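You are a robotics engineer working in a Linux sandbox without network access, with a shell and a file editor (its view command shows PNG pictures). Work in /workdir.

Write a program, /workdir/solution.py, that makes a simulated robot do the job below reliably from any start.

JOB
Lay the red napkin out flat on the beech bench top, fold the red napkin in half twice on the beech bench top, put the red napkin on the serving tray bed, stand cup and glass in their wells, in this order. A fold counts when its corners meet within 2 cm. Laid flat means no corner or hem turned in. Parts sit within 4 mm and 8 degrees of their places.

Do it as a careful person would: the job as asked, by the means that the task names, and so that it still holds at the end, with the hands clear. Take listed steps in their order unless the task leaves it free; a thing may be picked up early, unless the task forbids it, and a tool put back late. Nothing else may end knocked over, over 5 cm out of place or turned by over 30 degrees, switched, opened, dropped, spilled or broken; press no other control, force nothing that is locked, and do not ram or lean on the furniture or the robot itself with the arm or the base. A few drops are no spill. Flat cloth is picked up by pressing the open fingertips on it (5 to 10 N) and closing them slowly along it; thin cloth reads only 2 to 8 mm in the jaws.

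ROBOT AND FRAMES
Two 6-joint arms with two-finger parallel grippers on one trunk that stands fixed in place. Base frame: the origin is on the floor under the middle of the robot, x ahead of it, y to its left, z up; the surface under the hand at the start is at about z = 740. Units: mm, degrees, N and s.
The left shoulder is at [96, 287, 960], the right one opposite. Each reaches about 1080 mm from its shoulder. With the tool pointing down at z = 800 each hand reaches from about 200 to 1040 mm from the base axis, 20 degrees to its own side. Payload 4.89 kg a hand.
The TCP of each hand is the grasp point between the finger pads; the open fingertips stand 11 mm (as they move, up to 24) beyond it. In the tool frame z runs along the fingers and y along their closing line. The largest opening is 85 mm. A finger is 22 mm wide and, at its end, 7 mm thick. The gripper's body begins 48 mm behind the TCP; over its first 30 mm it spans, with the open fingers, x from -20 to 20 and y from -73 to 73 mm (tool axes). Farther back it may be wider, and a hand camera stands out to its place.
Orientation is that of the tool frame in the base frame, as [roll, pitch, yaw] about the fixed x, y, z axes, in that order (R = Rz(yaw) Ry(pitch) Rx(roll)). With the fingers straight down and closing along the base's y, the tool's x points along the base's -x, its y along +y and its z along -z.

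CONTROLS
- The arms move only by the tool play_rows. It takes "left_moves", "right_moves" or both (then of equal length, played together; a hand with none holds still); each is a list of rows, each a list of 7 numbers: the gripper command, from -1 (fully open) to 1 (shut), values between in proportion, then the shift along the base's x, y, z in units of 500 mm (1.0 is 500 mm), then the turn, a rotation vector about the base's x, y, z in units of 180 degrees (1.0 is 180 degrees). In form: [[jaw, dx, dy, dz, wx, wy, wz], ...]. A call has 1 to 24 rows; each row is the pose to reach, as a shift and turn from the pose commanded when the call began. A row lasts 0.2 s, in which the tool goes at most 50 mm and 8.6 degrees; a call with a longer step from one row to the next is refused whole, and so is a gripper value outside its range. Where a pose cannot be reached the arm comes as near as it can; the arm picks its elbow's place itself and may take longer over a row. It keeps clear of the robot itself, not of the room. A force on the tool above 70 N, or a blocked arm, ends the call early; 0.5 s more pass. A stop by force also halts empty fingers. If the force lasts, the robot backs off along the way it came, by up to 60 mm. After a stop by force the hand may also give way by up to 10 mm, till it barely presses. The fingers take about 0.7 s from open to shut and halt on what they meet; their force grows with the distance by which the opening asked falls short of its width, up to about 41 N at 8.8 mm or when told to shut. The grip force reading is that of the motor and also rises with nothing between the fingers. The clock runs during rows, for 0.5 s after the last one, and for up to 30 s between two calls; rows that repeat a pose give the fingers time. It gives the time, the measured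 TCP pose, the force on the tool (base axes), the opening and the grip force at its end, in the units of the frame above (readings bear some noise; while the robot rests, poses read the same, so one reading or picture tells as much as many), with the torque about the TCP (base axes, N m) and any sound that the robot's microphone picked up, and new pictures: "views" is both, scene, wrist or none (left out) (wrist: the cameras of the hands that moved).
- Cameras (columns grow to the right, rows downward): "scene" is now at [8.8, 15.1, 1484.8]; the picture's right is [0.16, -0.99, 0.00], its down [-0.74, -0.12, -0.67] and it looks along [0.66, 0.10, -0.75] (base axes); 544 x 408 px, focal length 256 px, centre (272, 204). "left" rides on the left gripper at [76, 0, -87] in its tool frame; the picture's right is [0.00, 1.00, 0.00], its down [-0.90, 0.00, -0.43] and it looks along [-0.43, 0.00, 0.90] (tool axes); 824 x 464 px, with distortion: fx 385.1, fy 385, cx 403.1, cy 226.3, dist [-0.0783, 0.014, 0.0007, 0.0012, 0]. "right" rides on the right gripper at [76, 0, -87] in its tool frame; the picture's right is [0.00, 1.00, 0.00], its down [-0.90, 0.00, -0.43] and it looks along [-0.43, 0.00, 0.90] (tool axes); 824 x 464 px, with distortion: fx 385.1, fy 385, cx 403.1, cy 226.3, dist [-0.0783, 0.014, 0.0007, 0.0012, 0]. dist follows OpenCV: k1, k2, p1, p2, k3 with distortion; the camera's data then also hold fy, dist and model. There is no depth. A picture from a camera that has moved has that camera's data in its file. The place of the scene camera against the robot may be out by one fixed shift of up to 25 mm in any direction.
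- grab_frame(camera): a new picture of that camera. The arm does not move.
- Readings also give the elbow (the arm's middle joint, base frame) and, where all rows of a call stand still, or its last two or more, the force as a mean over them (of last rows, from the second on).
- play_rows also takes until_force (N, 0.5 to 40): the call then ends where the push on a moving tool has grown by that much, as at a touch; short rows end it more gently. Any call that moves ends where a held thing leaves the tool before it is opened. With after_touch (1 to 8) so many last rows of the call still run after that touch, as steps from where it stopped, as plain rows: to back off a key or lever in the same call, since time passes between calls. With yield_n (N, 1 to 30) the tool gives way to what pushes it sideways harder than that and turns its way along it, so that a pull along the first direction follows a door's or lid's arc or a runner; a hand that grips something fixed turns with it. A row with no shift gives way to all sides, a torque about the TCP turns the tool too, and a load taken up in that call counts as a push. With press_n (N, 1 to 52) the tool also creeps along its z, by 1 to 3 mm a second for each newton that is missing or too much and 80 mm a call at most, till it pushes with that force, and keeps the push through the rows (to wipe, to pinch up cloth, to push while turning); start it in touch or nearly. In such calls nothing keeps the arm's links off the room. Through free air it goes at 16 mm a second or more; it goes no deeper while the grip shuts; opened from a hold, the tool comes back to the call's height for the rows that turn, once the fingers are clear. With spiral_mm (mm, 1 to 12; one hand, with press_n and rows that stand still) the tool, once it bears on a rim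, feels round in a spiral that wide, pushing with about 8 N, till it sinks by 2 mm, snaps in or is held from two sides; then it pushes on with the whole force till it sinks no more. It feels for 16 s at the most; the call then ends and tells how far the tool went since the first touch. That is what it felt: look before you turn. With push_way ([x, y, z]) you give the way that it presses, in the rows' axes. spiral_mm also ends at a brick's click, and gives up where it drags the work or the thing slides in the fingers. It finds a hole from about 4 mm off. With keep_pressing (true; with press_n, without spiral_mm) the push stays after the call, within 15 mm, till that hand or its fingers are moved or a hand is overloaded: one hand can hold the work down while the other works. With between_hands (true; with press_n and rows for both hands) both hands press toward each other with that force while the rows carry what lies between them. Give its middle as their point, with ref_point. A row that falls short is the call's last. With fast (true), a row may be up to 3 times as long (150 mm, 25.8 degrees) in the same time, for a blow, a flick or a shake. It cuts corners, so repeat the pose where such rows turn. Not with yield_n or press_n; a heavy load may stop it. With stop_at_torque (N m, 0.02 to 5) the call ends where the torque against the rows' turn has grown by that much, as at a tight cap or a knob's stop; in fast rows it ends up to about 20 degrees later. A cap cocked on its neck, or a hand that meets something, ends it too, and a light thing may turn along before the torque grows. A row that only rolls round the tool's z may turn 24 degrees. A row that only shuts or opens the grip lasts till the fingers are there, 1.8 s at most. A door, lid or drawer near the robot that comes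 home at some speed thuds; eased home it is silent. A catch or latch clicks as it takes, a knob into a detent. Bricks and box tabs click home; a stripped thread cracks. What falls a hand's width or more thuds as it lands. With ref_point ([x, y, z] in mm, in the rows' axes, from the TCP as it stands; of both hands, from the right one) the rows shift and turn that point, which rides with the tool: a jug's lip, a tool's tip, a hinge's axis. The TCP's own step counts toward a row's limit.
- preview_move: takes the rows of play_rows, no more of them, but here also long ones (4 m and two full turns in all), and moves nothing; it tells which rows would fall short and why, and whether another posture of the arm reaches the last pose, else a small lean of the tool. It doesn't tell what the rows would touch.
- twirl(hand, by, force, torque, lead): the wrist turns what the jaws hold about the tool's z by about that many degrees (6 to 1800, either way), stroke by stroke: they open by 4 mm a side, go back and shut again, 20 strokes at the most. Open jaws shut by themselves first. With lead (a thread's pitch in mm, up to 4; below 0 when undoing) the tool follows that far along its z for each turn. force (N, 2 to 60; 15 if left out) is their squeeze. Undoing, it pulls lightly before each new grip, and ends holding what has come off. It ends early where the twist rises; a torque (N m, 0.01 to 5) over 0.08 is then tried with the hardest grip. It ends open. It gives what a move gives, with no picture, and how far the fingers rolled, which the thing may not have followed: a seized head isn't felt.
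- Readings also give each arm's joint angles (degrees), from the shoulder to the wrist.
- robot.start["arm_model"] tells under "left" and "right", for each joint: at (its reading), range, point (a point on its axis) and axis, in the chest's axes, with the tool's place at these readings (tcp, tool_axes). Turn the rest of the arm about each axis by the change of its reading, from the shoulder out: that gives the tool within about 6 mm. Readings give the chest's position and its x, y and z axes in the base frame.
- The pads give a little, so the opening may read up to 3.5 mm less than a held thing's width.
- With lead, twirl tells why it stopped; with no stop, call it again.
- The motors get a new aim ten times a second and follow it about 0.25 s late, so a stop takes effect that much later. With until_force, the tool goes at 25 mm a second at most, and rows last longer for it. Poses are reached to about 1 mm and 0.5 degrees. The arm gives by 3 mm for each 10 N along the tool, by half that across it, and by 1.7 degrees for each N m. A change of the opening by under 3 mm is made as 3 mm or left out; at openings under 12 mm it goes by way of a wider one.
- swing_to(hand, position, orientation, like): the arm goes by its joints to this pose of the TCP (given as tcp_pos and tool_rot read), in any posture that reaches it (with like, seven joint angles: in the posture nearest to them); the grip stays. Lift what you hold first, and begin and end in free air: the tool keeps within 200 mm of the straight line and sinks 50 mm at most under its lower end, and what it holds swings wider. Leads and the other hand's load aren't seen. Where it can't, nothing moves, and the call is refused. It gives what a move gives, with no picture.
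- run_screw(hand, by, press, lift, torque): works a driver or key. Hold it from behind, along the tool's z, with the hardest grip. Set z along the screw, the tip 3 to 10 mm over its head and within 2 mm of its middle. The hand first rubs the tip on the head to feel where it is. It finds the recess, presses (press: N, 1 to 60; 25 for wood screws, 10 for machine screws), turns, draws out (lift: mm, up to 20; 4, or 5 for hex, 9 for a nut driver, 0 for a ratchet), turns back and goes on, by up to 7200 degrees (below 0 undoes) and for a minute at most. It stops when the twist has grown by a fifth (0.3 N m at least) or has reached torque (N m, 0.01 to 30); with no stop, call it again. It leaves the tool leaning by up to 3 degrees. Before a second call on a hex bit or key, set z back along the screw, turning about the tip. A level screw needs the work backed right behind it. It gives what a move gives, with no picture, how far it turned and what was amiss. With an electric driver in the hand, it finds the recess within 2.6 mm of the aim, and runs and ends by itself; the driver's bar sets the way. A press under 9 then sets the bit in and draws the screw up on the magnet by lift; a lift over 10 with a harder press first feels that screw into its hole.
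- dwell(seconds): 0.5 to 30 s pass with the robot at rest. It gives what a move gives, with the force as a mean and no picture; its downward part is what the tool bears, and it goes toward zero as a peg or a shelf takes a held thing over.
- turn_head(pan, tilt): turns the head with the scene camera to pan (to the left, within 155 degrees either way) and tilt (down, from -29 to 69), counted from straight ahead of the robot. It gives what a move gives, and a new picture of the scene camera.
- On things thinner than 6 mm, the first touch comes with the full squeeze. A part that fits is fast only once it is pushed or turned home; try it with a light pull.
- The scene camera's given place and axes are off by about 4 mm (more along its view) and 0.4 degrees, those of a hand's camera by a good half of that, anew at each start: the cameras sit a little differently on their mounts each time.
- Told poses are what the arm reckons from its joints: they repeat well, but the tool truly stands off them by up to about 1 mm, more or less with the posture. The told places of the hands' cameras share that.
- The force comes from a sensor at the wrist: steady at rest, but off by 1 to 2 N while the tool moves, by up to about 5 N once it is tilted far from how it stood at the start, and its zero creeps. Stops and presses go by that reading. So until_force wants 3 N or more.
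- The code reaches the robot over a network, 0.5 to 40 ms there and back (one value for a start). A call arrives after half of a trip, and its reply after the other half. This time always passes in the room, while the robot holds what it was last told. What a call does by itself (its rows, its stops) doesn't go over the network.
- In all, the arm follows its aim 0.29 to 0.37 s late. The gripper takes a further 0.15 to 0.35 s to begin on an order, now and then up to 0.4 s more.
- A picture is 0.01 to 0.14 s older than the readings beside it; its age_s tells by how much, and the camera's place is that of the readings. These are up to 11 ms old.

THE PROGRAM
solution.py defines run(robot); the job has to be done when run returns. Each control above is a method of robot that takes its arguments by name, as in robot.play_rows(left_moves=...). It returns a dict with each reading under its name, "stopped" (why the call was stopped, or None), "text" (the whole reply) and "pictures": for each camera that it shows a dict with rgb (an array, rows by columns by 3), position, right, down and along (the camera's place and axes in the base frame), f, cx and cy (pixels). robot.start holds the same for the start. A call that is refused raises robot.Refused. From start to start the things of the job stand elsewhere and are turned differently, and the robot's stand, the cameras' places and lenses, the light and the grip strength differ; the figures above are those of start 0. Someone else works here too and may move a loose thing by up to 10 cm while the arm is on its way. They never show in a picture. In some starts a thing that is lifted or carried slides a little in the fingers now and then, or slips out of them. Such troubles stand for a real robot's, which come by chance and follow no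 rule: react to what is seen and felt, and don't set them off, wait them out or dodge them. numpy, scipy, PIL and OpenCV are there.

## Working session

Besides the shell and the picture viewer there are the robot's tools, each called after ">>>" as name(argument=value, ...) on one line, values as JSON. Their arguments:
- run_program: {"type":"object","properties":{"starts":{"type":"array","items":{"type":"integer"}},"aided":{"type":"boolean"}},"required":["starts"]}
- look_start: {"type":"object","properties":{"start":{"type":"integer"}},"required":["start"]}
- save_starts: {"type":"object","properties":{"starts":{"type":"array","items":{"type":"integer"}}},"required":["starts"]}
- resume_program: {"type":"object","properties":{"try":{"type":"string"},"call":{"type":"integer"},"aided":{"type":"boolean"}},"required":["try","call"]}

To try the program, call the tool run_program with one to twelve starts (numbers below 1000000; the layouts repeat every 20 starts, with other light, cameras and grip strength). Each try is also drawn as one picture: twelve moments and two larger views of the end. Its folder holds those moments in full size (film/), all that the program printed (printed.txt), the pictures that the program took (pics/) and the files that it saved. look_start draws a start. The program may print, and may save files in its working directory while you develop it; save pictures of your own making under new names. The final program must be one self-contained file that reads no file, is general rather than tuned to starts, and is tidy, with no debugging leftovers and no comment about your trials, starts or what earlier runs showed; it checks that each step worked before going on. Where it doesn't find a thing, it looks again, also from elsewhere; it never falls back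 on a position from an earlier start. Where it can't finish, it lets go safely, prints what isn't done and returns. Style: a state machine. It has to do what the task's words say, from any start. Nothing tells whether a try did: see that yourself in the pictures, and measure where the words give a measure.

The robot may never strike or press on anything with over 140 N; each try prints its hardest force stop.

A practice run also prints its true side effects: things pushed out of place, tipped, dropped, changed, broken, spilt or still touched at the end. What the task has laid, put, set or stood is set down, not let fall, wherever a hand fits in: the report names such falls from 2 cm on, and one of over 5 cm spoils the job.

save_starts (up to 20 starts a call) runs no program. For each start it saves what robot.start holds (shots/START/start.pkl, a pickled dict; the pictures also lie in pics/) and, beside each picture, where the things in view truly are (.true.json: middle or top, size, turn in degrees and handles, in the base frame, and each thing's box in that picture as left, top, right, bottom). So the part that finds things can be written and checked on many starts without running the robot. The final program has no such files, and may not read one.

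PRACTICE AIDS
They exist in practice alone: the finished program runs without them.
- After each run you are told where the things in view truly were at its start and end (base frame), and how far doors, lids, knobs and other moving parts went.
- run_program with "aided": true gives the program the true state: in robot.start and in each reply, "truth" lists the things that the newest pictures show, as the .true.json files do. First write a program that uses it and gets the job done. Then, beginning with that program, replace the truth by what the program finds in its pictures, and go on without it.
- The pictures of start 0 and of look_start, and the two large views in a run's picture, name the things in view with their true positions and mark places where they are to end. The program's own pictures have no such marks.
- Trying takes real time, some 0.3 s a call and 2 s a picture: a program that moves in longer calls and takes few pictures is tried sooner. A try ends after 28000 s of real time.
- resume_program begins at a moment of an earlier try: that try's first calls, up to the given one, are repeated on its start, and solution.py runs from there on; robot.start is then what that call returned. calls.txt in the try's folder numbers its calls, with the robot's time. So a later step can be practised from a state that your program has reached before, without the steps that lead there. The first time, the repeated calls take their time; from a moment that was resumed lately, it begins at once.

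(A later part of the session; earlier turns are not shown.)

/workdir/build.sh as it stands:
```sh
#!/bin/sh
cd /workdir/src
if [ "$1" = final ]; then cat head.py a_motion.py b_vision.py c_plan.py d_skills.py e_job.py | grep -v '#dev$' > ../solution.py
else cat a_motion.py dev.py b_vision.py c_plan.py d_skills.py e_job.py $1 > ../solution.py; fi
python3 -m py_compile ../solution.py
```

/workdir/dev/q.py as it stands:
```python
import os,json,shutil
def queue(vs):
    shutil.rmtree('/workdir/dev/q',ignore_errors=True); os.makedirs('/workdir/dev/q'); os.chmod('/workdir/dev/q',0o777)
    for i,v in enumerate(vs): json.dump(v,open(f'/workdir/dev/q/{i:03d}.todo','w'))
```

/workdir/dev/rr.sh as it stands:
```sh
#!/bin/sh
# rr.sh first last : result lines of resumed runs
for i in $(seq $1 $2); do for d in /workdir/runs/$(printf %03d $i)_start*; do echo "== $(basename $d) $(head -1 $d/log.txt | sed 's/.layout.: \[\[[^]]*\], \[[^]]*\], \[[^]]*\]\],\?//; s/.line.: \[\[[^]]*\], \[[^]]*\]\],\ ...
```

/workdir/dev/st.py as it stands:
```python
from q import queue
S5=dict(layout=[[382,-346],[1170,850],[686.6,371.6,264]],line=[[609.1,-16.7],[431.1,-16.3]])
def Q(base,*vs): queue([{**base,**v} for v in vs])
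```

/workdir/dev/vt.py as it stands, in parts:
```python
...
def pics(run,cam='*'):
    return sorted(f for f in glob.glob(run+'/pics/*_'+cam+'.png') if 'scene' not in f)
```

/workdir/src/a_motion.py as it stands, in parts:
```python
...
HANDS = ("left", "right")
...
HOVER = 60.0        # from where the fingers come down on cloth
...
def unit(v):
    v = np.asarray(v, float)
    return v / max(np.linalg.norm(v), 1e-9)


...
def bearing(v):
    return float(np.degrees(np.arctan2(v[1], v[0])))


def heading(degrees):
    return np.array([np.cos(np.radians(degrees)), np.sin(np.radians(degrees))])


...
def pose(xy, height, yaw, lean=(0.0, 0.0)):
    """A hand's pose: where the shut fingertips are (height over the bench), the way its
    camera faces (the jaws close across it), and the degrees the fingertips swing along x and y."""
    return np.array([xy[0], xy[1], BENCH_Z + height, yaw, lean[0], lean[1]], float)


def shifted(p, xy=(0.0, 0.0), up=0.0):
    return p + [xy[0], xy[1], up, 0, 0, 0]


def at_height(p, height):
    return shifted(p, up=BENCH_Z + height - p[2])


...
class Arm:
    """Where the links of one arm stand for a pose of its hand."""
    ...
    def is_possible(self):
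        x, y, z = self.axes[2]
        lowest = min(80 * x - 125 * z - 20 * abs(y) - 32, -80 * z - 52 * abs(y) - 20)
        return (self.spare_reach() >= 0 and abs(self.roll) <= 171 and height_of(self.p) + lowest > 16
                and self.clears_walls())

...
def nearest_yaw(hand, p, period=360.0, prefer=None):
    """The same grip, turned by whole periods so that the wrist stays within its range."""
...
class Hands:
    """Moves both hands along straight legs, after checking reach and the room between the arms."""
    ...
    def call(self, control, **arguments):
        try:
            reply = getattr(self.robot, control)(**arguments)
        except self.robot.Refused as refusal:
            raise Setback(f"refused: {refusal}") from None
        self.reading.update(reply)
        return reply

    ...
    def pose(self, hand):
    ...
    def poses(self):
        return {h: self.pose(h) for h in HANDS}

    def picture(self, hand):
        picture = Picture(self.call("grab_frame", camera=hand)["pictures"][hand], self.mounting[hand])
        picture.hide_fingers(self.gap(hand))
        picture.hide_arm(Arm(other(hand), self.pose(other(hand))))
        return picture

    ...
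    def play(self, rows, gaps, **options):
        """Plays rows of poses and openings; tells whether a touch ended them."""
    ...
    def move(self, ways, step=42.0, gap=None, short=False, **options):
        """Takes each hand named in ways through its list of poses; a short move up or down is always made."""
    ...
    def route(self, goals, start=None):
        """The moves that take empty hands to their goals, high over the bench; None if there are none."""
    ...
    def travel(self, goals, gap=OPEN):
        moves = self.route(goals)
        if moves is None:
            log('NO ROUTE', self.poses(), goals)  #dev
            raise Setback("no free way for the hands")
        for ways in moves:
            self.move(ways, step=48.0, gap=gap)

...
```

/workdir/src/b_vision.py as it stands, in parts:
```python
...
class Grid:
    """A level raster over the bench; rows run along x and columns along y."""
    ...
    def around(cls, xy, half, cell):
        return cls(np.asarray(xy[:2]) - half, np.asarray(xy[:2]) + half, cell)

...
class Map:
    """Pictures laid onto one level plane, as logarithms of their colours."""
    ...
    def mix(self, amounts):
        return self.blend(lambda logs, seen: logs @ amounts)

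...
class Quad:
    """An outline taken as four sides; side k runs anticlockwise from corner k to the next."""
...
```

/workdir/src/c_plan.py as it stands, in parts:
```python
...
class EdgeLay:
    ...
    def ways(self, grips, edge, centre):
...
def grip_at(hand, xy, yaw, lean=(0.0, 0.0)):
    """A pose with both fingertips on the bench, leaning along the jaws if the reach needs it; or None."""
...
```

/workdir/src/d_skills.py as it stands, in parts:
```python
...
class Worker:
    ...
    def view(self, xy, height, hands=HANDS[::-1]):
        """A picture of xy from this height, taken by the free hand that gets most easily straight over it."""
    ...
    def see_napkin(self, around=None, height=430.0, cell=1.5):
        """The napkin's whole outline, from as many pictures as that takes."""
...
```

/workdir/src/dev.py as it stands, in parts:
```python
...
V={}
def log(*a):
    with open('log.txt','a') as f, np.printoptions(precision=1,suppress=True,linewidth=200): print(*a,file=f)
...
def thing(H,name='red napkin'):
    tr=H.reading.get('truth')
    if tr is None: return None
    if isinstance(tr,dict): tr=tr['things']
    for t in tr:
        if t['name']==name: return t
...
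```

```bash
cd /workdir; cat src/b_vision.py; dev/rr.sh 84 84
```

```text
# ------------------------------------------------------------------ pictures and maps

# Mixtures of the logarithms of red, green and blue; all but the first ignore the light's strength.
GREY, TAN, WARM, ORANGE, RED = np.float32([[0.3, 0.4, 0.3], [1, -1, 0], [1, 0, -1], [0, 1, -1], [1, -2, 1]])


class Grid:
    """A level raster over the bench; rows run along x and columns along y."""

    def __init__(self, low, high, cell):
        self.low, self.cell = np.asarray(low, float), cell
        self.shape = tuple(np.ceil((np.asarray(high) - self.low) / cell).astype(int))

    @classmethod
    def around(cls, xy, half, cell):
        return cls(np.asarray(xy[:2]) - half, np.asarray(xy[:2]) + half, cell)

    def xy(self, index):
        return self.low + np.asarray(index, float) * self.cell

    def points(self):
        return self.xy(np.moveaxis(np.indices(self.shape), 0, -1))

    def sample(self, image, xy, outside=0.0):
        index = np.moveaxis((np.asarray(xy) - self.low) / self.cell, -1, 0)
        return ndimage.map_coordinates(image, index.reshape(2, -1), np.float32, order=1,
                                       cval=outside).reshape(index.shape[1:])

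    def blur(self, image, mm):
        return cv2.GaussianBlur(image.astype(np.float32), (0, 0), mm / self.cell)

    def spread(self, image, mask, mm):
        """The local mean of the image over the mask, carried on to where the mask is not."""
        shrink = max(1.0, mm / self.cell / 3)
        small = [cv2.resize(np.float32(part), None, fx=1 / shrink, fy=1 / shrink, interpolation=cv2.INTER_AREA)
                 for part in (image * mask, mask)]
        total, share = [ndimage.gaussian_filter(part, mm / self.cell / shrink) + 1e-3 * part.mean()
                        for part in small]
        return cv2.resize(total / (share + 1e-12), self.shape[::-1])

    def peak(self, image):
        return self.xy(np.unravel_index(np.argmax(image), self.shape))

    def morph(self, mask, operation, mm):
        size = 2 * max(1, round(mm / self.cell)) + 1
        disc = cv2.getStructuringElement(cv2.MORPH_ELLIPSE, (size, size))
        return cv2.morphologyEx(mask.astype(np.uint8), operation, disc) > 0

    def depth(self, mask, border=True):
        """How far each cell of the mask lies from what is not in it."""
        padded = np.pad(mask, 1, constant_values=not border).astype(np.uint8)
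        return cv2.distanceTransform(padded, cv2.DIST_L2, 5)[1:-1, 1:-1] * self.cell

    def outline(self, mask):
        contours = cv2.findContours(mask.astype(np.uint8), cv2.RETR_EXTERNAL, cv2.CHAIN_APPROX_NONE)[0]
        return self.xy(max(contours, key=cv2.contourArea)[:, 0, ::-1])

    def area(self, mask):
        return float(mask.sum() * self.cell ** 2)


class Picture:
    """A hand camera's picture, with the parts that show the robot itself marked as hidden."""

    def __init__(self, data, mounting=np.zeros(4)):
        self.rgb = np.asarray(data["rgb"], np.float32)
        self.axes = np.array([data["right"], data["down"], data["along"]], float)
        self.origin = data["position"] + mounting[:2] @ self.axes[:2]
        self.axes = cv2.Rodrigues(np.array([mounting[3], -mounting[2], 0.0]))[0] @ self.axes
        self.focus = np.array([data["f"], data.get("fy", data["f"])])
        self.centre = np.array([data["cx"], data["cy"]], float)
        self.lens = data.get("dist", [0.0] * 5)
        self.clear = np.ones(self.rgb.shape[:2], np.uint8)

    def project(self, points):
        seen = (points - self.origin) @ self.axes.T
        x, y = np.moveaxis(np.clip(seen[..., :2] / np.maximum(seen[..., 2:], 1.0), -1.6, 1.6), -1, 0)
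        k1, k2, p1, p2, k3 = self.lens
        r2 = x * x + y * y
        gain = 1 + r2 * (k1 + r2 * (k2 + r2 * k3))
        bent = np.stack([x * gain + 2 * p1 * x * y + p2 * (r2 + 2 * x * x),
                         y * gain + p1 * (r2 + 2 * y * y) + 2 * p2 * x * y], -1)
        return bent * self.focus + self.centre

    def hide_fingers(self, gap):
        height, width = self.clear.shape
        inner, top = 1.75 * gap - 14, 258 + 0.2 * gap
        for side in (-1, 1):
            shape = [(inner, top), (inner + 65, top), (inner + 140, top + 75), (inner + 340, height),
                     (inner, height)]
            cv2.fillPoly(self.clear, [np.int32([(self.centre[0] + side * u, v) for u, v in shape])], 0)

    def hide_arm(self, arm):
        for centre, radius in zip(*arm.spheres()):
            distance = (centre - self.origin) @ self.axes[2]
            if distance > 0.6 * norm(centre - self.origin):
                size = self.focus[0] * (radius + 12) * norm(centre - self.origin) / distance ** 2
                cv2.circle(self.clear, tuple(self.project(centre).astype(int).tolist()), int(size), 0, -1)

    def on_plane(self, xy, height):
        """The colours at these points of a level plane, and a weight that is 0 where they are unseen."""
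        points = np.dstack([xy, np.full(xy.shape[:2], BENCH_Z + height)])
        pixels = self.project(points).astype(np.float32)
        colours = cv2.remap(self.rgb, pixels, None, cv2.INTER_LINEAR, borderMode=cv2.BORDER_REPLICATE)
        room = cv2.distanceTransform(np.pad(self.clear, 1), cv2.DIST_L2, 3)[1:-1, 1:-1]
        room = np.clip(cv2.remap(room, pixels, None, cv2.INTER_LINEAR) - 2, 0, 30) / 30
        return colours, room * (300 / np.linalg.norm(points - self.origin, axis=-1)) ** 3


class Map:
    """Pictures laid onto one level plane, as logarithms of their colours."""

    def __init__(self, pictures, grid, height):
        views = [picture.on_plane(grid.points(), height) for picture in pictures]
        self.views = [(np.log(colours + 6), weight ** 3) for colours, weight in views if weight.any()]
        self.total = sum((weight for _, weight in self.views), np.zeros(grid.shape))
        self.grid, self.seen = grid, self.total > 0

    def blend(self, feature):
        """A feature, worked out for each picture alone and averaged in favour of the nearest."""
        parts = (feature(logs, weight > 0) * weight for logs, weight in self.views)
        return sum(parts, np.zeros(self.grid.shape)) / np.where(self.seen, self.total, 1.0)

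    def mix(self, amounts):
        return self.blend(lambda logs, seen: logs @ amounts)

    def contrast(self, mm):
        """Brightness against that of the surroundings."""
        return self.blend(lambda logs, seen: logs @ GREY - self.grid.spread(logs @ GREY, seen, mm))

    def dark_lines(self):
        size = 2 * round(4 / self.grid.cell) + 1
        return self.blend(lambda logs, seen: ndimage.black_tophat(logs @ GREY, size))


# ------------------------------------------------------------------ bench, tray, cup and glass

class Bench:
    """The bench top: the rectangle ahead of the robot over which the tan colour lasts."""

    def __init__(self, pictures):
        grid = Grid((160, -760), (1320, 1100), 4.0)
        view = Map(pictures, grid, 0.0)
        xs, ys = grid.points()[:, 0, 0], grid.points()[0, :, 1]
        tan = view.mix(TAN) * (view.mix(RED) < 0.25)

        def ends(places, band, inside):
            middle = np.searchsorted(places, inside)
            for way in (-1, 1):
                part = band[middle::way]
                drop = np.argmax(np.r_[np.median(part[:-5] - part[5:], axis=1) > 0.07, True])
                yield places[middle] + way * grid.cell * (drop + 3.5)

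        near, far = ends(xs, (tan + 0.25 * view.mix(GREY))[:, (ys > -280) & (ys < 680)], 740)
        right, left = ends(ys, tan[(xs > near + 20) & (xs < near + 600)].T, 100)
        self.low, self.high = np.array([near, right]), np.array([far, left])
        if np.any(self.high - self.low < (500, 900)):
            raise Setback("the bench top was not made out")

    def depth(self, xy):
        return np.minimum(xy - self.low, self.high - xy).min(-1)

    def grid(self, cell):
        return Grid(self.low, self.high, cell)


class Tray:
    """The serving tray; its first axis points from the bed to the wells."""
    HALF, HEIGHT, FLOOR, BED = np.array([165.0, 125.0]), 14.0, 6.0, (-42.0, 0.0)
    LABELS = ((84.0, 58.0), (84.0, -58.0))

    def __init__(self, centre, yaw):
        self.centre, self.yaw = np.array(centre, float), yaw
        self.axes = np.array([heading(yaw), heading(yaw + 90)])

    def at(self, local):
        return self.centre + np.asarray(local) @ self.axes

    def distance(self, xy):
        beyond = np.abs((xy - self.centre) @ self.axes.T) - self.HALF
        return np.linalg.norm(np.maximum(beyond, 0), axis=-1) + np.minimum(beyond.max(-1), 0)

    @classmethod
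    def find(cls, pictures, bench):
        """Fits a rectangle that is darker inside along all its border, with lettering at one end."""
        grid = bench.grid(4.0)
        view = Map(pictures, grid, cls.HEIGHT)
        slopes = np.float32([view.blend(lambda logs, seen: np.gradient(logs @ GREY, axis=k)) for k in (0, 1)])
        slopes /= np.hypot(np.hypot(*slopes), 0.1)
        lettering = grid.blur(np.clip(view.contrast(5), 0, 0.4), 8)
        stencil, guesses = Grid.around((0, 0), 222, 4.0).points() + 2, []
        for yaw in range(0, 180, 2):
            distance = cls((0, 0), yaw).distance(stencil)
            border = np.exp(-(distance / 5) ** 2)
            score = sum(cv2.filter2D(slope, -1, np.float32(normal * border / border.sum() / grid.cell),
                                     borderType=cv2.BORDER_CONSTANT)
                        for slope, normal in zip(slopes, np.gradient(distance)))
            for tray in (cls(grid.peak(score), yaw), cls(grid.peak(score), yaw + 180)):
                guesses.append((score.max() + 2 * grid.sample(lettering, tray.at(cls.LABELS)).min(), tray))
        score, tray = max(guesses, key=lambda guess: guess[0])
        log('  tray score', round(score, 2), max(g[0] for g in guesses if abs(wrap(g[1].yaw - tray.yaw)) > 20).round(2))  #dev
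        if score < 0.3:
            raise Setback("the tray was not found")
        return tray


def trace_circle(grid, image, radius, near, within, gain=None, strict=True):
    """The centre of the circle along which the image, or the given function of its outward slope,
    is greatest; None if too little of it is round."""
    rays = heading(np.arange(0, 360, 5.0)).T
    radii = radius + np.arange(-4, 4.1, 0.25)

    def response(centres, radii):
        points = centres[..., None, None, :] + rays[:, None] * radii[:, None]
        if gain is None:
            return grid.sample(image, points)
        outward = rays[:, None] * 0.75
        return gain(grid.sample(image, points + outward) - grid.sample(image, points - outward))

    centres = Grid.around(near, within, 1.0).points().reshape(-1, 2)
    scores = np.sqrt(np.maximum(response(centres, np.array([radius])), 0)).mean((1, 2))
    centre = centres[np.argmax(scores)]
    found = radii[np.argmax(response(centre, radii), axis=1)]
    terms = np.c_[rays, np.ones(len(rays))]
    fit = optimize.least_squares(lambda q: terms @ q - found, [0, 0, radius], loss="cauchy", f_scale=0.4)
    log('  circle', radius, fit.x.round(2), 'round', np.mean(np.abs(fit.fun) < 0.9).round(2))  #dev
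    if np.mean(np.abs(fit.fun) < 0.9) > (0.55 if strict else 0.35) and abs(fit.x[2] - radius) < (2 if strict else 4):
        return centre + fit.x[:2]
    return None


class Vessel:
    """The cup or the glass: its rim, its well in the tray and where it was seen last."""

    def __init__(self, name, radius, height, well, well_radius):
        self.name, self.radius, self.height = name, radius, height
        self.well, self.well_radius = well, well_radius
        self.xy, self.handle, self.floor = None, None, 0.0
        self.parked = self.served = False

    def trace_well(self, picture, near):
        grid = Grid.around(near, 65, 0.5)
        grey = grid.blur(Map([picture], grid, Tray.HEIGHT).mix(GREY), 0.5)
        return trace_circle(grid, grey, self.well_radius, near, 28, lambda slope: slope)


class Cup(Vessel):
    def __init__(self):
        super().__init__("cup", 28.0, 55.0, (119.0, 58.0), 19.2)

    def search(self, pictures, grid, allowed):
        orange = grid.blur(np.minimum(Map(pictures, grid, 0.8 * self.height).mix(ORANGE), 1.0), 16)
        orange = (orange - np.median(orange)) * allowed
        return grid.peak(orange) if orange.max() > 0.15 else None

    def trace(self, picture, near, strict=True):
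        grid = Grid.around(near, 80, 0.5)
        view = Map([picture], grid, self.floor + self.height)
        tints = [grid.blur(view.mix(amounts), 0.5) for amounts in (TAN, ORANGE)]
        orange = np.minimum(np.hypot(*[tint - np.median(tint[view.seen]) for tint in tints]), 0.35)
        centre = trace_circle(grid, orange, self.radius, near, 27, lambda slope: -slope, strict)
        if strict and centre is not None:
            angles = np.arange(0, 360, 3.0)
            spokes = centre + heading(angles).T[:, None] * np.arange(32, 44)[:, None]
            self.handle = angles[np.argmax(grid.sample(orange, spokes).mean(1))]
        return centre


class Glass(Vessel):
    def __init__(self):
        super().__init__("glass", 24.3, 76.0, (119.0, -58.0), 23.5)

    def search(self, pictures, grid, allowed):
        """A dark ring that is dark in each of its eighths."""
        lines = grid.blur(np.minimum(Map(pictures, grid, self.height).dark_lines(), 0.5), 1.5)
        stencil = Grid.around((0, 0), 20.5 * grid.cell, grid.cell).points() + grid.cell / 2
        ring = np.abs(np.linalg.norm(stencil, axis=-1) - self.radius) < 1.5
        eighth = np.floor(np.arctan2(stencil[..., 1], stencil[..., 0]) * 4 / np.pi) % 8
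        arcs = [np.float32(ring & (eighth == k)) for k in range(8)]
        score = np.sort([cv2.filter2D(lines, -1, arc / arc.sum()) for arc in arcs], axis=0)[1] * allowed
        log('  glass score', score.max().round(3), (score * (np.linalg.norm(grid.points() - grid.peak(score), axis=-1) > 60)).max().round(3))  #dev
        return grid.peak(score) if score.max() > 0.07 else None

    def trace(self, picture, near, strict=True):
        grid = Grid.around(near, 65, 0.5)
        lines = grid.blur(Map([picture], grid, self.floor + self.height).dark_lines(), 0.7)
        return trace_circle(grid, lines, self.radius, near, 27, strict=strict)


# ------------------------------------------------------------------ the napkin

class Cloth:
    """The napkin's outline: what is red, with the white stripes that adjoin it."""

    def __init__(self, pictures, bench, grid, height=2.0):
        self.grid = grid
        view = Map(pictures, grid, height)
        self.on_bench = bench.depth(grid.points()) > 3
        self.seen = view.seen & self.on_bench
        self.red = view.mix(RED) > 0.45
        mask = grid.morph(view.blend(self.likeness) > 0.5, cv2.MORPH_CLOSE, 2) & self.seen
        mask = grid.morph(ndimage.binary_fill_holes(mask), cv2.MORPH_OPEN, 1)
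        labels, count = ndimage.label(mask)
        reds = ndimage.sum(self.red, labels, range(1, count + 1))
        if not count or reds.max() * grid.cell ** 2 < 1500:
            raise Setback("the napkin is not in view")
        self.mask = labels == 1 + np.argmax(reds)
        self.area, self.outline = grid.area(self.mask), grid.outline(self.mask)
        self.centre = grid.points()[self.mask].mean(0)

    def likeness(self, logs, seen):
        """0 on the ground and 1 on the cloth."""
        grid, seen = self.grid, seen & self.on_bench
        red = grid.morph((logs @ RED > 0.45) & seen, cv2.MORPH_OPEN, 3)
        if not red.any():
            return np.zeros(grid.shape)
        away = grid.depth(~red, border=False)
        ground = seen & (away > 18)
        ground &= ~grid.morph(logs @ ORANGE > np.median(logs[ground] @ ORANGE) + 0.25, cv2.MORPH_DILATE, 5)
        base = grid.spread(logs @ RED, ground, 25)
        reddish = (logs @ RED - base) / np.maximum(grid.spread(logs @ RED, red, 15) - base, 0.5)
        pale = (grid.spread(logs @ WARM, ground, 25) - logs @ WARM) / 0.36
        bright = (logs[..., 2] - grid.spread(logs[..., 2], red, 15)) / 0.8
        on_dark = grid.spread(logs[..., 1], ground, 25) < grid.spread(logs[..., 1], red, 15) + 0.35
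        white = np.where(on_dark, bright - 0.15, np.minimum(pale, bright))
        return (np.clip(1.25 * reddish - 0.125, 0, 1) + np.clip(1.25 * white - 0.125, 0, 1)) * (away < 20)

    def unseen_edge(self):
        """The points of the outline beyond which the napkin may go on out of view."""
        blind = self.grid.morph(self.on_bench & ~self.seen, cv2.MORPH_DILATE, 5)
        return self.outline[self.grid.sample(np.float32(blind), self.outline, outside=1.0) > 0.5]

    def share_near(self, xy, radius):
        return self.grid.sample(self.grid.blur(self.mask, radius / 2), xy)

    def outward(self, xy, radius=40.0):
        """The direction in which the cloth ends at this point of its outline."""
        points = self.grid.points()[self.mask]
        return unit(xy - points[np.linalg.norm(points - xy, axis=1) < radius].mean(0))

    def border(self, xy, inward):
        """Where the line through xy in this direction first meets the cloth, as the mean over a finger's width."""
        line = xy + np.arange(-250, 250, 0.5)[:, None] * inward
        lines = line + np.arange(-10, 11, 2.5)[:, None, None] * left_of(inward)
        inside = self.grid.sample(np.float32(self.mask), lines) > 0.5
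        firsts = inside.argmax(1)[inside.any(1)]
        return line[int(np.median(firsts))] if len(firsts) else xy

    def tips(self):
        """The outline's points, the likeliest corners first: those that are sharp and stand out beside a notch."""
        hull = cv2.convexHull(np.float32(self.outline))
        notches = np.array([cv2.pointPolygonTest(hull, point.tolist(), True) for point in self.outline])
        standing_out = (notches * (cdist(self.outline, self.outline) < 60)).max(1)
        tips = []
        for point in self.outline[np.argsort(self.share_near(self.outline, 30) - standing_out / 200)]:
            if all(norm(point - tip) > 50 for tip in tips):
                tips.append(point)
        return tips

    def beside(self, tip, distance):
        """The two points of the outline that lie this far to either side of a tip."""
        ring = np.roll(self.outline, -np.argmin(np.linalg.norm(self.outline - tip, axis=1)), axis=0)
        far = np.flatnonzero(np.linalg.norm(ring - tip, axis=1) > distance)
        return [ring[far[0]], ring[far[-1]]] if len(far) else []

    def has_moved_in(self, picture):
        """Whether this picture's red matches the napkin's clearly better some way off than in place."""
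        view = Map([picture], self.grid, 2.0)
        seen = view.seen & self.on_bench
        now = np.float32(np.where(view.mix(RED) > 0.45, 1, -1) * seen)
        reach = int(110 / self.grid.cell)
        before = np.pad(np.float32(np.where(self.red & self.mask, 1, -1)), reach, constant_values=-1)
        agreement = cv2.matchTemplate(before, now, cv2.TM_CCORR) * self.grid.cell ** 2 / 2
        near = int(6 / self.grid.cell)
        in_place = agreement[reach - near:reach + near + 1, reach - near:reach + near + 1].max()
        log('  gain', round(agreement.max() - in_place), 'wrong', round(self.grid.area(seen) / 2 - in_place))  #dev
        return agreement.max() - in_place > 1500


class Quad:
    """An outline taken as four sides; side k runs anticlockwise from corner k to the next."""

    def __init__(self, cloth):
        outline = cloth.outline
        if cv2.contourArea(np.float32(outline), oriented=True) < 0:
            outline = outline[::-1]
        yaw = cv2.minAreaRect(np.float32(outline))[2]
        ends = [np.argmax(outline @ heading(yaw + 45 + 90 * k)) for k in range(4)]
        self.tips = outline[ends]
        self.edges = [outline[(a + np.arange((b - a) % len(outline) + 1)) % len(outline)]
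                      for a, b in zip(ends, np.roll(ends, -1))]
        self.corners = np.array([self.meeting(k) for k in range(4)])
        self.bluntness = cdist(self.corners, outline).min(1)
        self.sides = np.linalg.norm(np.roll(self.corners, -1, 0) - self.corners, axis=1)
        self.diagonals = np.linalg.norm(self.corners[:2] - self.corners[2:], axis=1)
        middles = [edge[len(edge) // 7:len(edge) - len(edge) // 7] for edge in self.edges]
        self.dents = np.array([((edge - self.corners[k]) @ left_of(self.along(k))).max()
                               for k, edge in enumerate(middles)])
        self.area, self.centre = cloth.area, self.corners.mean(0)

    def meeting(self, k):
        """Where the sides would meet if they ran on straight to this corner."""
        normals, offsets = [], []
        for edge in (self.edges[k - 1], self.edges[k]):
            distance = np.linalg.norm(edge - self.tips[k], axis=1)
            points = edge[(distance > 12) & (distance < 70)]
            if len(points) < 10:
                return self.tips[k]
            line = cv2.fitLine(np.float32(points), cv2.DIST_FAIR, 0, 0.01, 0.01).ravel()
            normals.append(left_of(line[:2]))
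            offsets.append(normals[-1] @ line[2:])
        return np.linalg.solve(normals, offsets) if abs(np.linalg.det(normals)) > 0.4 else self.tips[k]

    def corner(self, k):
        return self.corners[k % 4]

    def along(self, k):
        return unit(self.corner(k + 1) - self.corner(k))

    def on_side(self, k, share=0.5):
        """The outline's point across from this share of the way along a side."""
        aim = self.corner(k) + share * (self.corner(k + 1) - self.corner(k))
        edge, inward = self.edges[k % 4] - aim, left_of(self.along(k))
        near = np.argsort(np.abs(edge @ self.along(k)))[:15]
        return aim + inward * np.median(edge[near] @ inward)
== 084_start5 {  'mount': [[-1.9, 0.8, 0.2, 0.3], [0.1, -1.0, 0.0, 0.1]]}
R flat [[764, 156, 1], [408, 150, 1], [411, -200, 2], [764, -191, 1]] pairs [347. 350. 501.] top 9.0 gaps [85.2, 85.2]
R quad [352.2 350.7 344.9 356.1] blunt [4.8 2.  3.7 3.9] dents [ 5.3  1.1 11.5 13.9]
R f1 [[452, 162, 1], [434, 151, 1], [441, -204, 1], [456, -192, 1]] pairs [ 19.  21. 366.] top 26.0 gaps [30.0, 84.9]
R quad [174.7 363.6 172.9 344.5] blunt [ 0.5 11.3  3.1  3.2] dents [6.3 0.5 2.9 1.3]
R line [614.3 -20.2] [426.8 -22.9]
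R pinched [[-53, 176, 2], [-80, 159, 1], [-76, -164, 1], [-55, -162, 1]] pairs [ 21.  32. 342.] top 19.0 gaps [8.7, 1.2]
SETBACK stopped: stopped in row 13 (right hand): the held thing left the tool; the commanded pose is now the measured one END
```

```bash
cd /workdir/runs/084_start5; ls . pics | head -60; python3 -c "
import cv2,numpy as np,glob
a=[cv2.imread(n+'.png') for n in ('flat','f1')]
ps=sorted(glob.glob('pics/*right.png'))+sorted(glob.glob('pics/*left.png')); print(ps)
cv2.imwrite('/workdir/dev/m.png',np.hstack(a))"
```

```text
.:
calls.txt
f1.png
film
film.png
flat.png
log.txt
pics
printed.txt
solution.py

pics:
141_right.json
141_right.png
142_scene.json
142_scene.png
144_right.json
144_right.png
146_right.json
146_right.png
147_scene.json
147_scene.png
151_right.json
151_right.png
158_scene.json
158_scene.png
161_scene.json
161_scene.png
166_right.json
166_right.png
168_right.json
168_right.png
169_scene.json
169_scene.png
174_scene.json
174_scene.png
175_left.json
175_left.png
176_right.json
176_right.png
['pics/141_right.png', 'pics/144_right.png', 'pics/146_right.png', 'pics/151_right.png', 'pics/166_right.png', 'pics/168_right.png', 'pics/176_right.png', 'pics/175_left.png']
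```

View /workdir/dev/m.png

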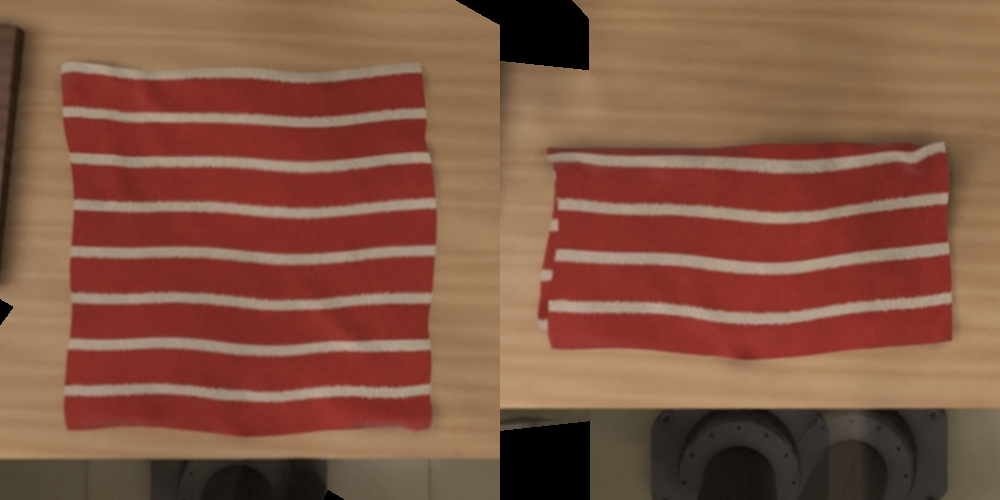

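```bash
cd /workdir; for i in $(seq 2 83); do d=$(ls -d runs/$(printf %03d $i)_start* 2>/dev/null | head -1); n=$(ls -d runs/$(printf %03d $i)_start* 2>/dev/null| wc -l); [ -n "$d" ] && echo "$(basename $d) n=$n $(grep -h '^def ' $d/solution.py | tail -4 | sed 's/def //; s/(.*//' | tr '\n' ' ') $(head -1 $d/log.txt 2>/dev/null | cut -c9-110)"; done | head -60
```

```text
002_start0 n=1 down J run  
003_start7 n=2 J pinch T run  
004_start2 n=6 J pinch T run  
005_start9 n=1 unit ang corners run  45.4 stop None 
006_start9 n=1 stretch hem_spots release run  71.0 stop None 
007_start9 n=1 release lean fold run  93.8 stop None 
008_start9 n=1 lean fold fold2 run  93.8 stop None 
009_start9 n=1 fold fold2 variant run  {'k': 'edge', 'inset': 12, 'along': 18, 'gap': 40, 'roll': 0} 17:58:45
010_start9 n=1 fold fold2 variant run  {'k': 'diag', 'inset': 24, 'gap': 70} 17:59:47
011_start9 n=1 fold fold2 variant run  {'k': 'edge', 'inset': 36, 'along': 18, 'gap': 60, 'roll': 0} 18:00:55
012_start109 n=12 truth_flatten lrfn errs run  {'f': {'gap': 30, 'inset': 20, 'tin': 33, 'tilt': 48}, 'p': {'inset': 12, 'gap': 40, 'roll': 0}} 18:04
013_start9 n=1 lrfn errs press run  {'inset': 14, 'gap': 40, 'force': 8, 'dir': 1, 'back': 0, 'tilt': 0} 18:20:02
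014_start9 n=1 lrfn errs press run  {'inset': 14, 'gap': 60, 'force': 10, 'dir': -1, 'back': 0, 'tilt': 30} 18:21:41
015_start9 n=1 errs press spread run  {'hands': 1, 'at': 70, 'gap': 70, 'force': 10, 'dir': 1, 'tilt': 20} 18:25:17
016_start9 n=1 go spots_of lay run  {'d1': 1, 'bias1': 0, 'd2': -1, 'bias2': 0, 'gap2': 60, 'tilt': 25}
017_start9 n=1 go spots_of lay run  {'d1': 1, 'bias1': 0, 'd2': -1, 'bias2': 0, 'gap2': 60, 'tilt': 25}
018_start9 n=1 go spots_of lay run  {'tests': [{'inset': 16, 'gap': 60, 'force': 10, 'gs': [[60, 50, 40], [30, 20], [0, 0]]}, {'inset': 16
019_start9 n=1 go spots_of lay run  {'tests': [{'at': [22, 22], 'by': [0, -12], 'force': 0, 'z': 4}, {'at': [22, 22], 'by': [-12, 0], 'for
020_start9 n=1 go spots_of lay run  {'d1': 1, 'bias1': 0, 'd2': -1, 'bias2': 0, 'gap2': 44, 'in2': 24, 'tilt': 25, 'dwell': 6, 'shake': [[
021_start1000 n=12 spots_of lay looking run   {'left': array([ 705.3,  449.9, 1109.1,   -0. ,   -0.4,    0.1]), 'right': array([ 706.1, -170.9, 110
022_start9 n=1 go spots_of lay run  {'ina': 18, 'inb': 26, 'd2': -1, 'gap2': 44, 'tilt': 25}
023_start9 n=1 go spots_of lay run  {'ina': 18, 'inb': 26, 'd2': -1, 'gap2': 44, 'tilt': 25, 'path': [[30, 190, 0], [170, 125, 0], [280, 2
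024_start9 n=1 go spots_of lay run  {'ina': 18, 'inb': 26, 'd2': 1, 'gap2': 44, 'tilt': 25, 'path': [[30, 190, 0], [170, 125, 0], [280, 28
025_start9 n=1 go spots_of lay run  {'ina': 18, 'inb': 24, 'd2': -1, 'gap2': 36, 'tilt': 25, 'path': [[30, 190, 0], [170, 125, 0], [280, 2
026_start9 n=1 go spots_of lay run  {'ina': 18, 'inb': 26, 'd2': -1, 'gap2': 44, 'tilt': 25, 'path': [[30, 190, 0.6], [170, 125, 0.6], [28
027_start9 n=1 go spots_of lay run  {'ina': 18, 'inb': 24, 'd2': -1, 'gap2': 40, 'tilt': 25, 'path': [[30, 190, 0.6], [170, 125, 0.6], [28
028_start9 n=1 go spots_of lay run  {'d1': 1, 'tilt': 20, 'path': [[30, 190, 0], [130, 135, 0], [245, 28, 1], [270, 10, 1]], 'stretch': [5
029_start9 n=1 go spots_of lay run  {'d1': -1, 'tilt': 20, 'path': [[30, 190, 0], [130, 135, 0], [245, 28, 1], [270, 10, 1]], 'stretch': [
030_start9 n=1 spots_of lay quad run  {'d1': 1, 'tilt': 20, 'path': [[30, 190, 0], [100, 140, 0], [205, 28, 1], [230, 10, 1]], 'pulls': [10,
031_start9 n=1 go spots_of lay run  {'d1': 1, 'tilt': 20, 'path': [[30, 190, 0], [100, 140, 0], [205, 28, 1], [230, 10, 1]]}
032_start9 n=1 go spots_of lay run  {'ina': 18, 'inb': 26, 'd2': -1, 'gap2': 44, 'tilt': 25, 'path': [[30, 190, 0.6], [130, 135, 0.6], [24
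033_start9 n=1 go spots_of lay run  {'ina': 14, 'inb': 18, 'd2': -1, 'gap2': 44, 'tilt': 25, 'path': [[30, 190, 0.6], [130, 135, 0.6], [24
034_start9 n=1 go spots_of lay run  {'tests': [[44, 31, 20, 10, 15], [44, 31, 20, 10, 15], [44, 31, 20, 5, 15], [44, 31, 26, 15, 15]]}
035_start9 n=1 go spots_of lay run  {'tests': [[72, 45, 20, 10, 15], [72, 45, 20, 10, 15], [72, 45, 20, 5, 15], [60, 45, 20, 10, 15]]}
036_start9 n=1 go spots_of lay run  {'tests': [[44, 31, 20, 10, 15], [44, 31, 20, 10, 15], [44, 31, 20, 10, 15], [44, 31, 20, 10, 15], [44
037_start9 n=1 go spots_of lay run  {'tests': [[72, 45, 20, 10, 15], [72, 45, 20, 10, 15], [72, 45, 20, 10, 15], [72, 45, 20, 10, 15], [60
038_start9 n=1 go spots_of lay run  {'ina': 18, 'inb': 22, 'd2': -1, 'gap2': 80, 'tilt': 25, 'path': [[30, 190, 0.6], [130, 135, 0.6], [24
039_start9 n=1 go spots_of lay run  {'ina': 18, 'inb': 22, 'd2': -1, 'gap2': 72, 'tilt': 25, 'path': [[30, 190, 0.6], [130, 135, 0.6], [24
040_start9 n=1 go spots_of lay run  {'ina': 18, 'inb': 22, 'd2': -1, 'gap2': 52, 'tilt': 25, 'path': [[30, 190, 0.6], [130, 135, 0.6], [24
041_start9 n=1 spots_of lay short run  {'ina': 18, 'inb': 20, 'd2': -1, 'gap2': 85, 'tilt': 0, 'path': [[30, 190, 0.6], [130, 135, 0.6], [240
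042_start9 n=1 spots_of lay looking run  {'op': 72, 'inb': 20, 'off': 0, 'end': 0}
043_start9 n=1 spots_of lay looking run  {'op': 72, 'inb': 20, 'off': 4, 'end': 4}
044_start9 n=1 go spots_of lay run  {'ina': 18, 'inb': 40, 'd2': -1, 'gap2': 52, 'tilt': 25, 'path': [[30, 190, 0.6], [130, 135, 0.6], [24
045_start9 n=1 go spots_of lay run  {'ina': 18, 'inb': 40, 'd2': -1, 'gap2': 76, 'tilt': 25, 'path': [[30, 190, 0.6], [130, 135, 0.6], [24
046_start9 n=1 go spots_of lay run  {'ina': 18, 'inb': 40, 'd2': -1, 'gap2': 64, 'tilt': 25, 'path': [[30, 190, 0.6], [130, 135, 0.6], [24
047_start9 n=1 go spots_of lay run  {'op': 64, 'tail': 12, 'w': 22, 'hover': 30, 'press': 4}
048_start9 n=1 spots_of lay looking run  {'in': 12, 'op': 44, 'poses': [[20, 20, 70], [60, 60, 112], [90, 90, 112], [70, 100, 140], [40, 120, 1
049_start9 n=1 go spots_of lay run  {'inset': 22, 'op': 56, 'lift': 32, 'flip': 1}
050_start10 n=3 pairs_of_grips way_between tow_ways run  {}
051_start0 n=12 pairs_of_grips way_between tow_ways run  {'limit': 520, 'setbacks': 4}
052_start4 n=1 setup oc closeup run  {'look': 1, 'sweeps': [[4, 0], [4, 2]]}
053_start1 n=12 pairs_of_grips way_between tow_ways run  {'limit': 560, 'setbacks': 4}
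054_start15 n=12 tow_ways run run experiment  {'taut1': 328, 'wait': 1}
055_start4 n=1 tow_ways run run experiment  {'pulls': [[1, 3, 4, 0], [1, 3, 7, 10]]}
056_start9 n=1 run pat rel experiment  {'layout': [[334, -394], [1126, 794], [593, 517, 202]], 'at': [60, 30, 6], 'pat': {'z': 0.5}}
057_start4 n=1 tow_ways run run experiment  {}
058_start4 n=1 drag face_grip carry experiment  {'L': 25, 'tilt': 25, 'g': 64, 'deep': 18, 'arc': [[3, 12], [12, 24]], 'back': 35, 'end': 12}
059_start4 n=1 run stretch low experiment  {}
060_start4 n=1 drag face_grip carry experiment  {'side': 42, 'inset': 12, 'op': 40, 'close': 'across'}
061_start4 n=1 drag face_grip carry experiment  {'side': 42, 'inset': 24, 'op': 44, 'close': 'across'}
```

```bash
cd /workdir; sed -n '/^def drag/,$p' runs/058_start4/solution.py; cat runs/058_start4/log.txt | cut -c1-230; ls runs/058_start4; grep -h "^Q\|variant" runs/06[0-3]_start4/log.txt | cut -c1-200
```

```text
def drag(E,H,spots,goals,press=4):
    g={h:nearest_yaw(h,pose(spots[h],0,90*SIDE[h])) for h in HANDS}
    H.travel({h:at_height(p,40) for h,p in g.items()},gap=0.0)
    H.move({h:[at_height(p,6)] for h,p in g.items()},step=20); H.grip(HANDS,[0]*5,press_n=press)
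    H.move({h:[shifted(H.pose(h),goals[h]-spots[h])] for h in HANDS},step=8,press_n=press)
    H.move({h:[at_height(H.pose(h),40)] for h in HANDS})
def face_grip(E,H,xe,ys,L,tag='',pics=True):
    a,g,deep=V['tilt'],V['g'],V['deep']; s,c=np.sin(np.radians(a)),np.cos(np.radians(a))
    P=lambda h,x,z,g=g: jaw_pose((xe+x,ys[h]),z,90*SIDE[h],a,g)
    H.travel({h:P(h,-L-12,30) for h in HANDS},gap=g)
    H.move({h:[P(h,-L-12,-deep),P(h,min(-L+deep*s/c,-5),-deep)] for h in HANDS},step=12)
    if pics: crop(H,tag+'a')
    x0=min(-L+deep*s/c,-5); way=[(x0+dx,-deep+dz) for dx,dz in V['arc']]
    H.move({h:[P(h,x,z) for x,z in way] for h in HANDS},step=5)
    if pics: crop(H,tag+'b')
    x,z=way[-1]; gs=[g*k for k in (0.8,0.6,0.4,0.2,0,0,0,0)]
    H.play({h:[P(h,x,z,g)]+[P(h,x,z,q) for q in gs[:-1]] for h in HANDS},{h:gs for h in HANDS}); show(H,'face')
    if pics: crop(H,tag+'c')
def carry(E,H,goals,length,tag='',pics=True):
    S=H.poses(); ways={}
    for h in HANDS:
        def at(t,z,tilt,dx=0): return within_reach(h,pose(S[h][:2]+t*(goals[h]-S[h][:2])+[dx,0],z,S[h][3],(tilt,0)))
        ways[h]=[at(0.2,0.24*length,10),at(0.42,0.42*length,0),at(0.62,0.38*length,-15),at(0.9,0.15*length,-V['back'])]
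        last=ways[h][-1]
    H.move(ways,step=25); E.oc('hover')
    if pics: crop(H,tag+'d')
    H.move({h:[within_reach(h,pose(goals[h],V['end'],S[h][3],(-V['back'],0)))] for h in HANDS},step=10); E.oc('down')
    if pics: crop(H,tag+'e')
    R=H.poses(); gs=[12,20,28,28,28]
    H.play({h:[shifted(R[h],up=0.35*q*np.sin(np.radians(V['back']))+1) for q in gs] for h in HANDS},{h:gs for h in HANDS})
    H.move({h:[shifted(H.pose(h),(25,0),6),shifted(H.pose(h),(35,0),60)] for h in HANDS},step=10); oc=E.oc('off')
    if pics: crop(H,tag+'f')
    return oc
def experiment(E,H):
    for x,y,a in ((290,165,0),(290,165,15),(290,165,25),(290,70,15),(290,70,25),(340,165,25),(340,165,35),(340,70,35)):
        for h in ['left']:
            now=H.pose(h); p=pose((x,y),-3,90,(a,0)); rows=[]
            for q in (at_height(p,150),p):
                goal=tool_axes(q); axes=tool_axes(now)
                rows.append([0,*((q[:3]-TIP*goal[:,2])-(now[:3]-TIP*axes[:,2]))/500,*Rotation.from_matrix(goal@axes.T).as_rotvec()/np.pi])
            log(x,y,a,round(Arm(h,p).span[0]),H.call('preview_move',left_moves=rows)['text'][:200].replace('\n',' '))
    xe=435; L=V['L']; oc=E.oc('start'); near={'left':oc[2],'right':oc[3]}
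    ins=lambda h: np.array([L+17,-22*SIDE[h]])
    drag(E,H,{h:near[h]+ins(h) for h in HANDS},{h:np.array([xe-L,near[h][1]])+ins(h) for h in HANDS}); oc=E.oc('edge')
    face_grip(E,H,xe,{'left':oc[2,1]-14,'right':oc[3,1]+14},L); oc=E.oc('gripped')
    carry(E,H,{'left':oc[1]+[-10,-14]+[12,12],'right':oc[0]+[-10,14]},350); E.shot('s1')
variant {'L': 25, 'tilt': 25, 'g': 64, 'deep': 18, 'arc': [[3, 12], [12, 24]], 'back': 35, 'end': 12}
290 165 0 216 left hand would fall short: row 1, 2 (row 1: joint 6 at its end (1 is at the shoulder); short by 77.0 mm and 75.0 degrees; another posture of the arm reaches the last pose)
290 165 15 173 every row is in reach
290 165 25 153 every row is in reach
290 70 15 263 every row is in reach
290 70 25 248 every row is in reach
340 165 25 181 every row is in reach
340 165 35 165 every row is in reach
340 70 35 257 every row is in reach
Q start t 249.3 [[793, -184, 1], [779, 149, 16], [450, 180, 1], [454, -176, 1]] sides 334 331 356 339 diag 500 460 top 16.0 open 0.99
Q edge t 261.8 [[750, -188, 1], [740, 145, 16], [425, 180, -17], [429, -175, -21]] sides 333 319 355 322 diag 491 448 top 16.0 open 0.94
face t 270.3 | l [430.9, 165.7, 747.0, 90.0, 25.1, 0.3] F[-0.2, 1.4, -0.3] gap 1.9 ff 23.7 | r [430.2, -161.0, 746.0, -90.0, 25.1, -0.0] F[2.0, 0.1, 0.1] gap 0.7 ff 23.9
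Q gripped t 270.3 [[750, -188, 1], [740, 145, 16], [432, 179, 4], [421, -166, -22]] sides 333 310 346 331 diag 486 447 top 16.0 open 0.93
SETBACK stopped: stopped in row 7 (right hand): the held thing left the tool; the commanded pose is now the measured one END
a.png
b.png
c.png
calls.txt
film
film.png
log.txt
pics
printed.txt
solution.py
variant {'side': 42, 'inset': 12, 'op': 40, 'close': 'across'}
Q pinched t 261.2 [[779, -184, 1], [766, 149, 16], [446, 174, 1], [454, -173, 1]] sides 334 321 347 325 diag 489 449 top 16.0 open 0.94
Q hang t 266.6 [[834, -177, 36], [845, 153, 48], [818, 180, 357], [821, -165, 357]] sides 330 311 345 321 diag 480 444 top 375.0 open 0.08
Q laid t 271.7 [[791, -180, 6], [774, 154, 16], [452, 176, 3], [458, -172, 3]] sides 335 323 348 333 diag 492 454 top 19.0 open 0.95
Q off t 274.2 [[791, -180, 6], [774, 154, 16], [443, 178, 1], [450, -176, 1]] sides 335 332 354 341 diag 499 463 top 16.0 open 0.99
variant {'side': 42, 'inset': 24, 'op': 44, 'close': 'across'}
Q pinched t 261.8 [[779, -185, 1], [765, 149, 16], [462, 158, 27], [457, -171, 1]] sides 335 303 330 322 diag 468 444 top 31.0 open 0.91
Q hang t 268.1 [[858, -175, 59], [873, 158, 82], [829, 164, 385], [819, -155, 340]] sides 334 306 322 284 diag 471 409 top 390.0 open 0.12
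Q laid t 273.2 [[773, -191, 5], [767, 144, 16], [463, 157, 32], [446, -158, 1]] sides 335 305 317 329 diag 467 441 top 36.0 open 0.88
Q off t 277.2 [[771, -192, 4], [765, 143, 16], [452, 157, 34], [441, -160, 1]] sides 335 314 319 332 diag 474 444 top 40.0 open 0.9
variant {'side': 13, 'inset': 13, 'op': 38, 'close': 'diag'}
variant {'side': 36, 'inset': 14, 'op': 40, 'close': 'along'}
Q pinched t 263.1 [[790, -183, 1], [766, 151, 16], [447, 158, 0], [449, -157, 1]] sides 335 319 315 342 diag 484 442 top 16.0 open 0.93
Q hang t 268.4 [[837, -165, 22], [851, 166, 45], [798, 168, 356], [824, -160, 345]] sides 332 315 329 323 diag 473 444 top 375.0 open 0.09
Q laid t 273.5 [[793, -178, 5], [770, 156, 16], [433, 167, 3], [453, -167, 1]] sides 335 337 335 340 diag 499 453 top 20.0 open 0.95
Q off t 275.9 [[793, -178, 5], [770, 156, 16], [434, 168, 1], [451, -175, 1]] sides 335 337 343 342 diag 499 460 top 16.0 open 0.98
```

```bash
cd /workdir; cat > src/x_s.py <<'EOF'
def rel(E,tag,mid=(0,0),only=None):
    H=E.hands; H.call('grab_frame',camera='scene'); n=thing(H)
    if n is None: log('R',tag,'unseen'); return
    oc=np.array(n['own_corners'],float); D=cdist(oc,oc); r=(oc-[mid[0],mid[1],740]).astype(int)
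    log('R',tag,(r if only is None else r[only]).tolist(),'pairs',np.sort(D[np.triu_indices(4,1)])[[0,1,5]].round(),'top',n['top_z']-740,'gaps',[H.gap(h) for h in HANDS])
    return oc
def tolerant(f):
    for _ in range(3):
        try: return f()
        except Setback as e: log('R stop',e)
CROPS=[]
def crop(H,h):
    CROPS.append(np.uint8(H.picture(h).rgb[130:430,233:573,::-1]))
    cols=V.get('cols',4); ims=CROPS+[CROPS[0]*0]*(-len(CROPS)%cols)
    cv2.imwrite('crops.png',np.vstack([np.hstack(ims[i:i+cols]) for i in range(0,len(ims),cols)]))
def keep(E,name,half,px=500):
    g=Grid.around(E.cloth.centre,half,2*half/px); m=Map(E.pics,g,3.)
    im=np.dstack([np.exp(m.mix(np.float32(v)))-6 for v in np.eye(3)[::-1]]).clip(0,255).astype(np.uint8); cv2.imwrite(name+'.png',im[::-1,::-1][:px,:px])
def see(E,name,height,half,cell=1.0):
    E.pics=[]; view=E.view
    E.view=lambda *a,**k: (E.pics.append(view(*a,**k)),E.pics[-1])[1]
    E.cloth=E.see_napkin(height=height,cell=cell); E.view=view; E.quad=Quad(E.cloth); keep(E,name,half); oc=rel(E,name)
    q=E.quad; log('R quad',q.sides,'blunt',q.bluntness,'dents',q.dents); return oc
def begin(E):
    for h,m in zip(HANDS,V['mount']): E.hands.mounting[h]=np.r_[m[:2],np.radians(m[2:])]
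    E.oc('start')
def arch(E,g,op,to,f=6,shift=None):
    H=E.hands; names=list(g)
    H.travel({h:at_height(p,HOVER) for h,p in g.items()},gap=op)
    H.move({h:[at_height(p,5-13*(op/85)**2.4)] for h,p in g.items()},step=25.)
    gaps=[op]*5+list(np.linspace(op,to,int((op-to)/7)+2)[1:])+[to]*2
    S=H.poses(); done=(op-np.array([op]+gaps[:-1],float))/2
    H.play({h:[shifted(S[h],d*(shift[h] if shift else np.zeros(2))) for d in done] for h in names},{h:gaps for h in names},press_n=f)
    for h in names: crop(H,h)
    tolerant(lambda: H.move({h:[shifted(H.pose(h),up=3),shifted(H.pose(h),up=6)] for h in names},short=True))
    tolerant(lambda: H.move({h:[shifted(H.pose(h),up=3)]*2+[at_height(H.pose(h),HOVER)] for h in names},short=True,gap=to+8))
def scoop_poses(h,edge,n,side,a,gap,d,end):
    c,s=heading(a); P=lambda x,z: nearest_yaw(h,pose(edge+x*n,z,bearing(n)+side,a*n))
    x,z=d+gap/2*c,(gap/2+7)*s+1
    return [P(x-50*s,z+50*c),P(x,z),P(*end)]
def scoop(E,ways,gap):
    H=E.hands; names=list(ways)
    H.travel({h:w[0] for h,w in ways.items()},gap=gap); H.move({h:[w[1]] for h,w in ways.items()},step=15.)
    for h in names: crop(H,h)
    gaps=list(np.linspace(gap,12,5)[1:])+[0]*4; ts=np.clip(np.arange(8)/4,0,1)
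    H.play({h:[w[1]+t*(w[2]-w[1]) for t in ts] for h,w in ways.items()},{h:gaps for h in names})
    for h in names: crop(H,h)
def test(E,h,oc,ids,n,t):
    H=E.hands; tip=oc[ids,:2].mean(0); log('R test',h,t)
    kind=t.get('kind','beak'); op,to=t.get('op',64),t.get('to',30)
    if kind=='beak': inward=unit(n[0]+n[1]); spot=tip+t.get('D',36)*inward; shift=None
    else: inward=n[1]; spot=tip+t.get('inset',14)*inward+(t.get('side',12)+op/2)*n[0]; shift={h:t.get('follow',0)*n[0]}
    g=grip_at(h,spot,bearing(inward)); arch(E,{h:g},op,to,t.get('f',6),shift); now=rel(E,'arched',tip,ids)
    edge=now[ids,:2].mean(0) if kind=='beak' else spot-t.get('inset',14)*inward+shift[h]*(op-to)/2
    gap=t.get('gap',44)
    for side in (90,-90):
        w=scoop_poses(h,edge,inward,side,t.get('a',45),gap,t.get('d',0),t.get('end',(22,18)))
        if all(Arm(h,p).is_possible() for p in w) and H.route({h:w[0]}): break
    else: log('R unreachable'); return
    scoop(E,{h:w},gap); rel(E,'gripped',tip,ids)
    p=H.pose(h); tolerant(lambda: H.move({h:[shifted(p,30*inward,60)]},step=20,short=True)); rel(E,'lifted',tip,ids); crop(H,h)
    tolerant(lambda: H.move({h:[shifted(p,-5*inward,10),at_height(shifted(p,-5*inward),16)]},step=20,short=True))
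    H.move({h:[shifted(H.pose(h),up=2)]*3},gap=20,short=True); H.move({h:[shifted(H.pose(h),-30*inward,25),shifted(H.pose(h),-30*inward,90)]},step=15,short=True); rel(E,'released',tip,ids)
def experiment(E,H):
    begin(E); oc=rel(E,'f1'); order=np.argsort(oc[:,1]); X,Y=np.eye(2)
    test(E,'right',oc,order[:2],(X,Y),V['r']); H.travel({'right':Hands.REST['right']})
    test(E,'left',oc,order[2:],(X,-Y),V['l'])
EOF
./build.sh "x_r.py x_s.py"; cd dev; cat >> st.py <<'EOF'
S5['mount']=[[-1.9,0.8,0.2,0.3],[0.1,-1.0,0.0,0.1]]
EOF
python3 -c "
from st import *
Q(S5, dict(r={},l={}), dict(r=dict(kind='edge'),l=dict(kind='edge',op=56,to=26,follow=1,side=8)))"
```

```text
(no output)
```

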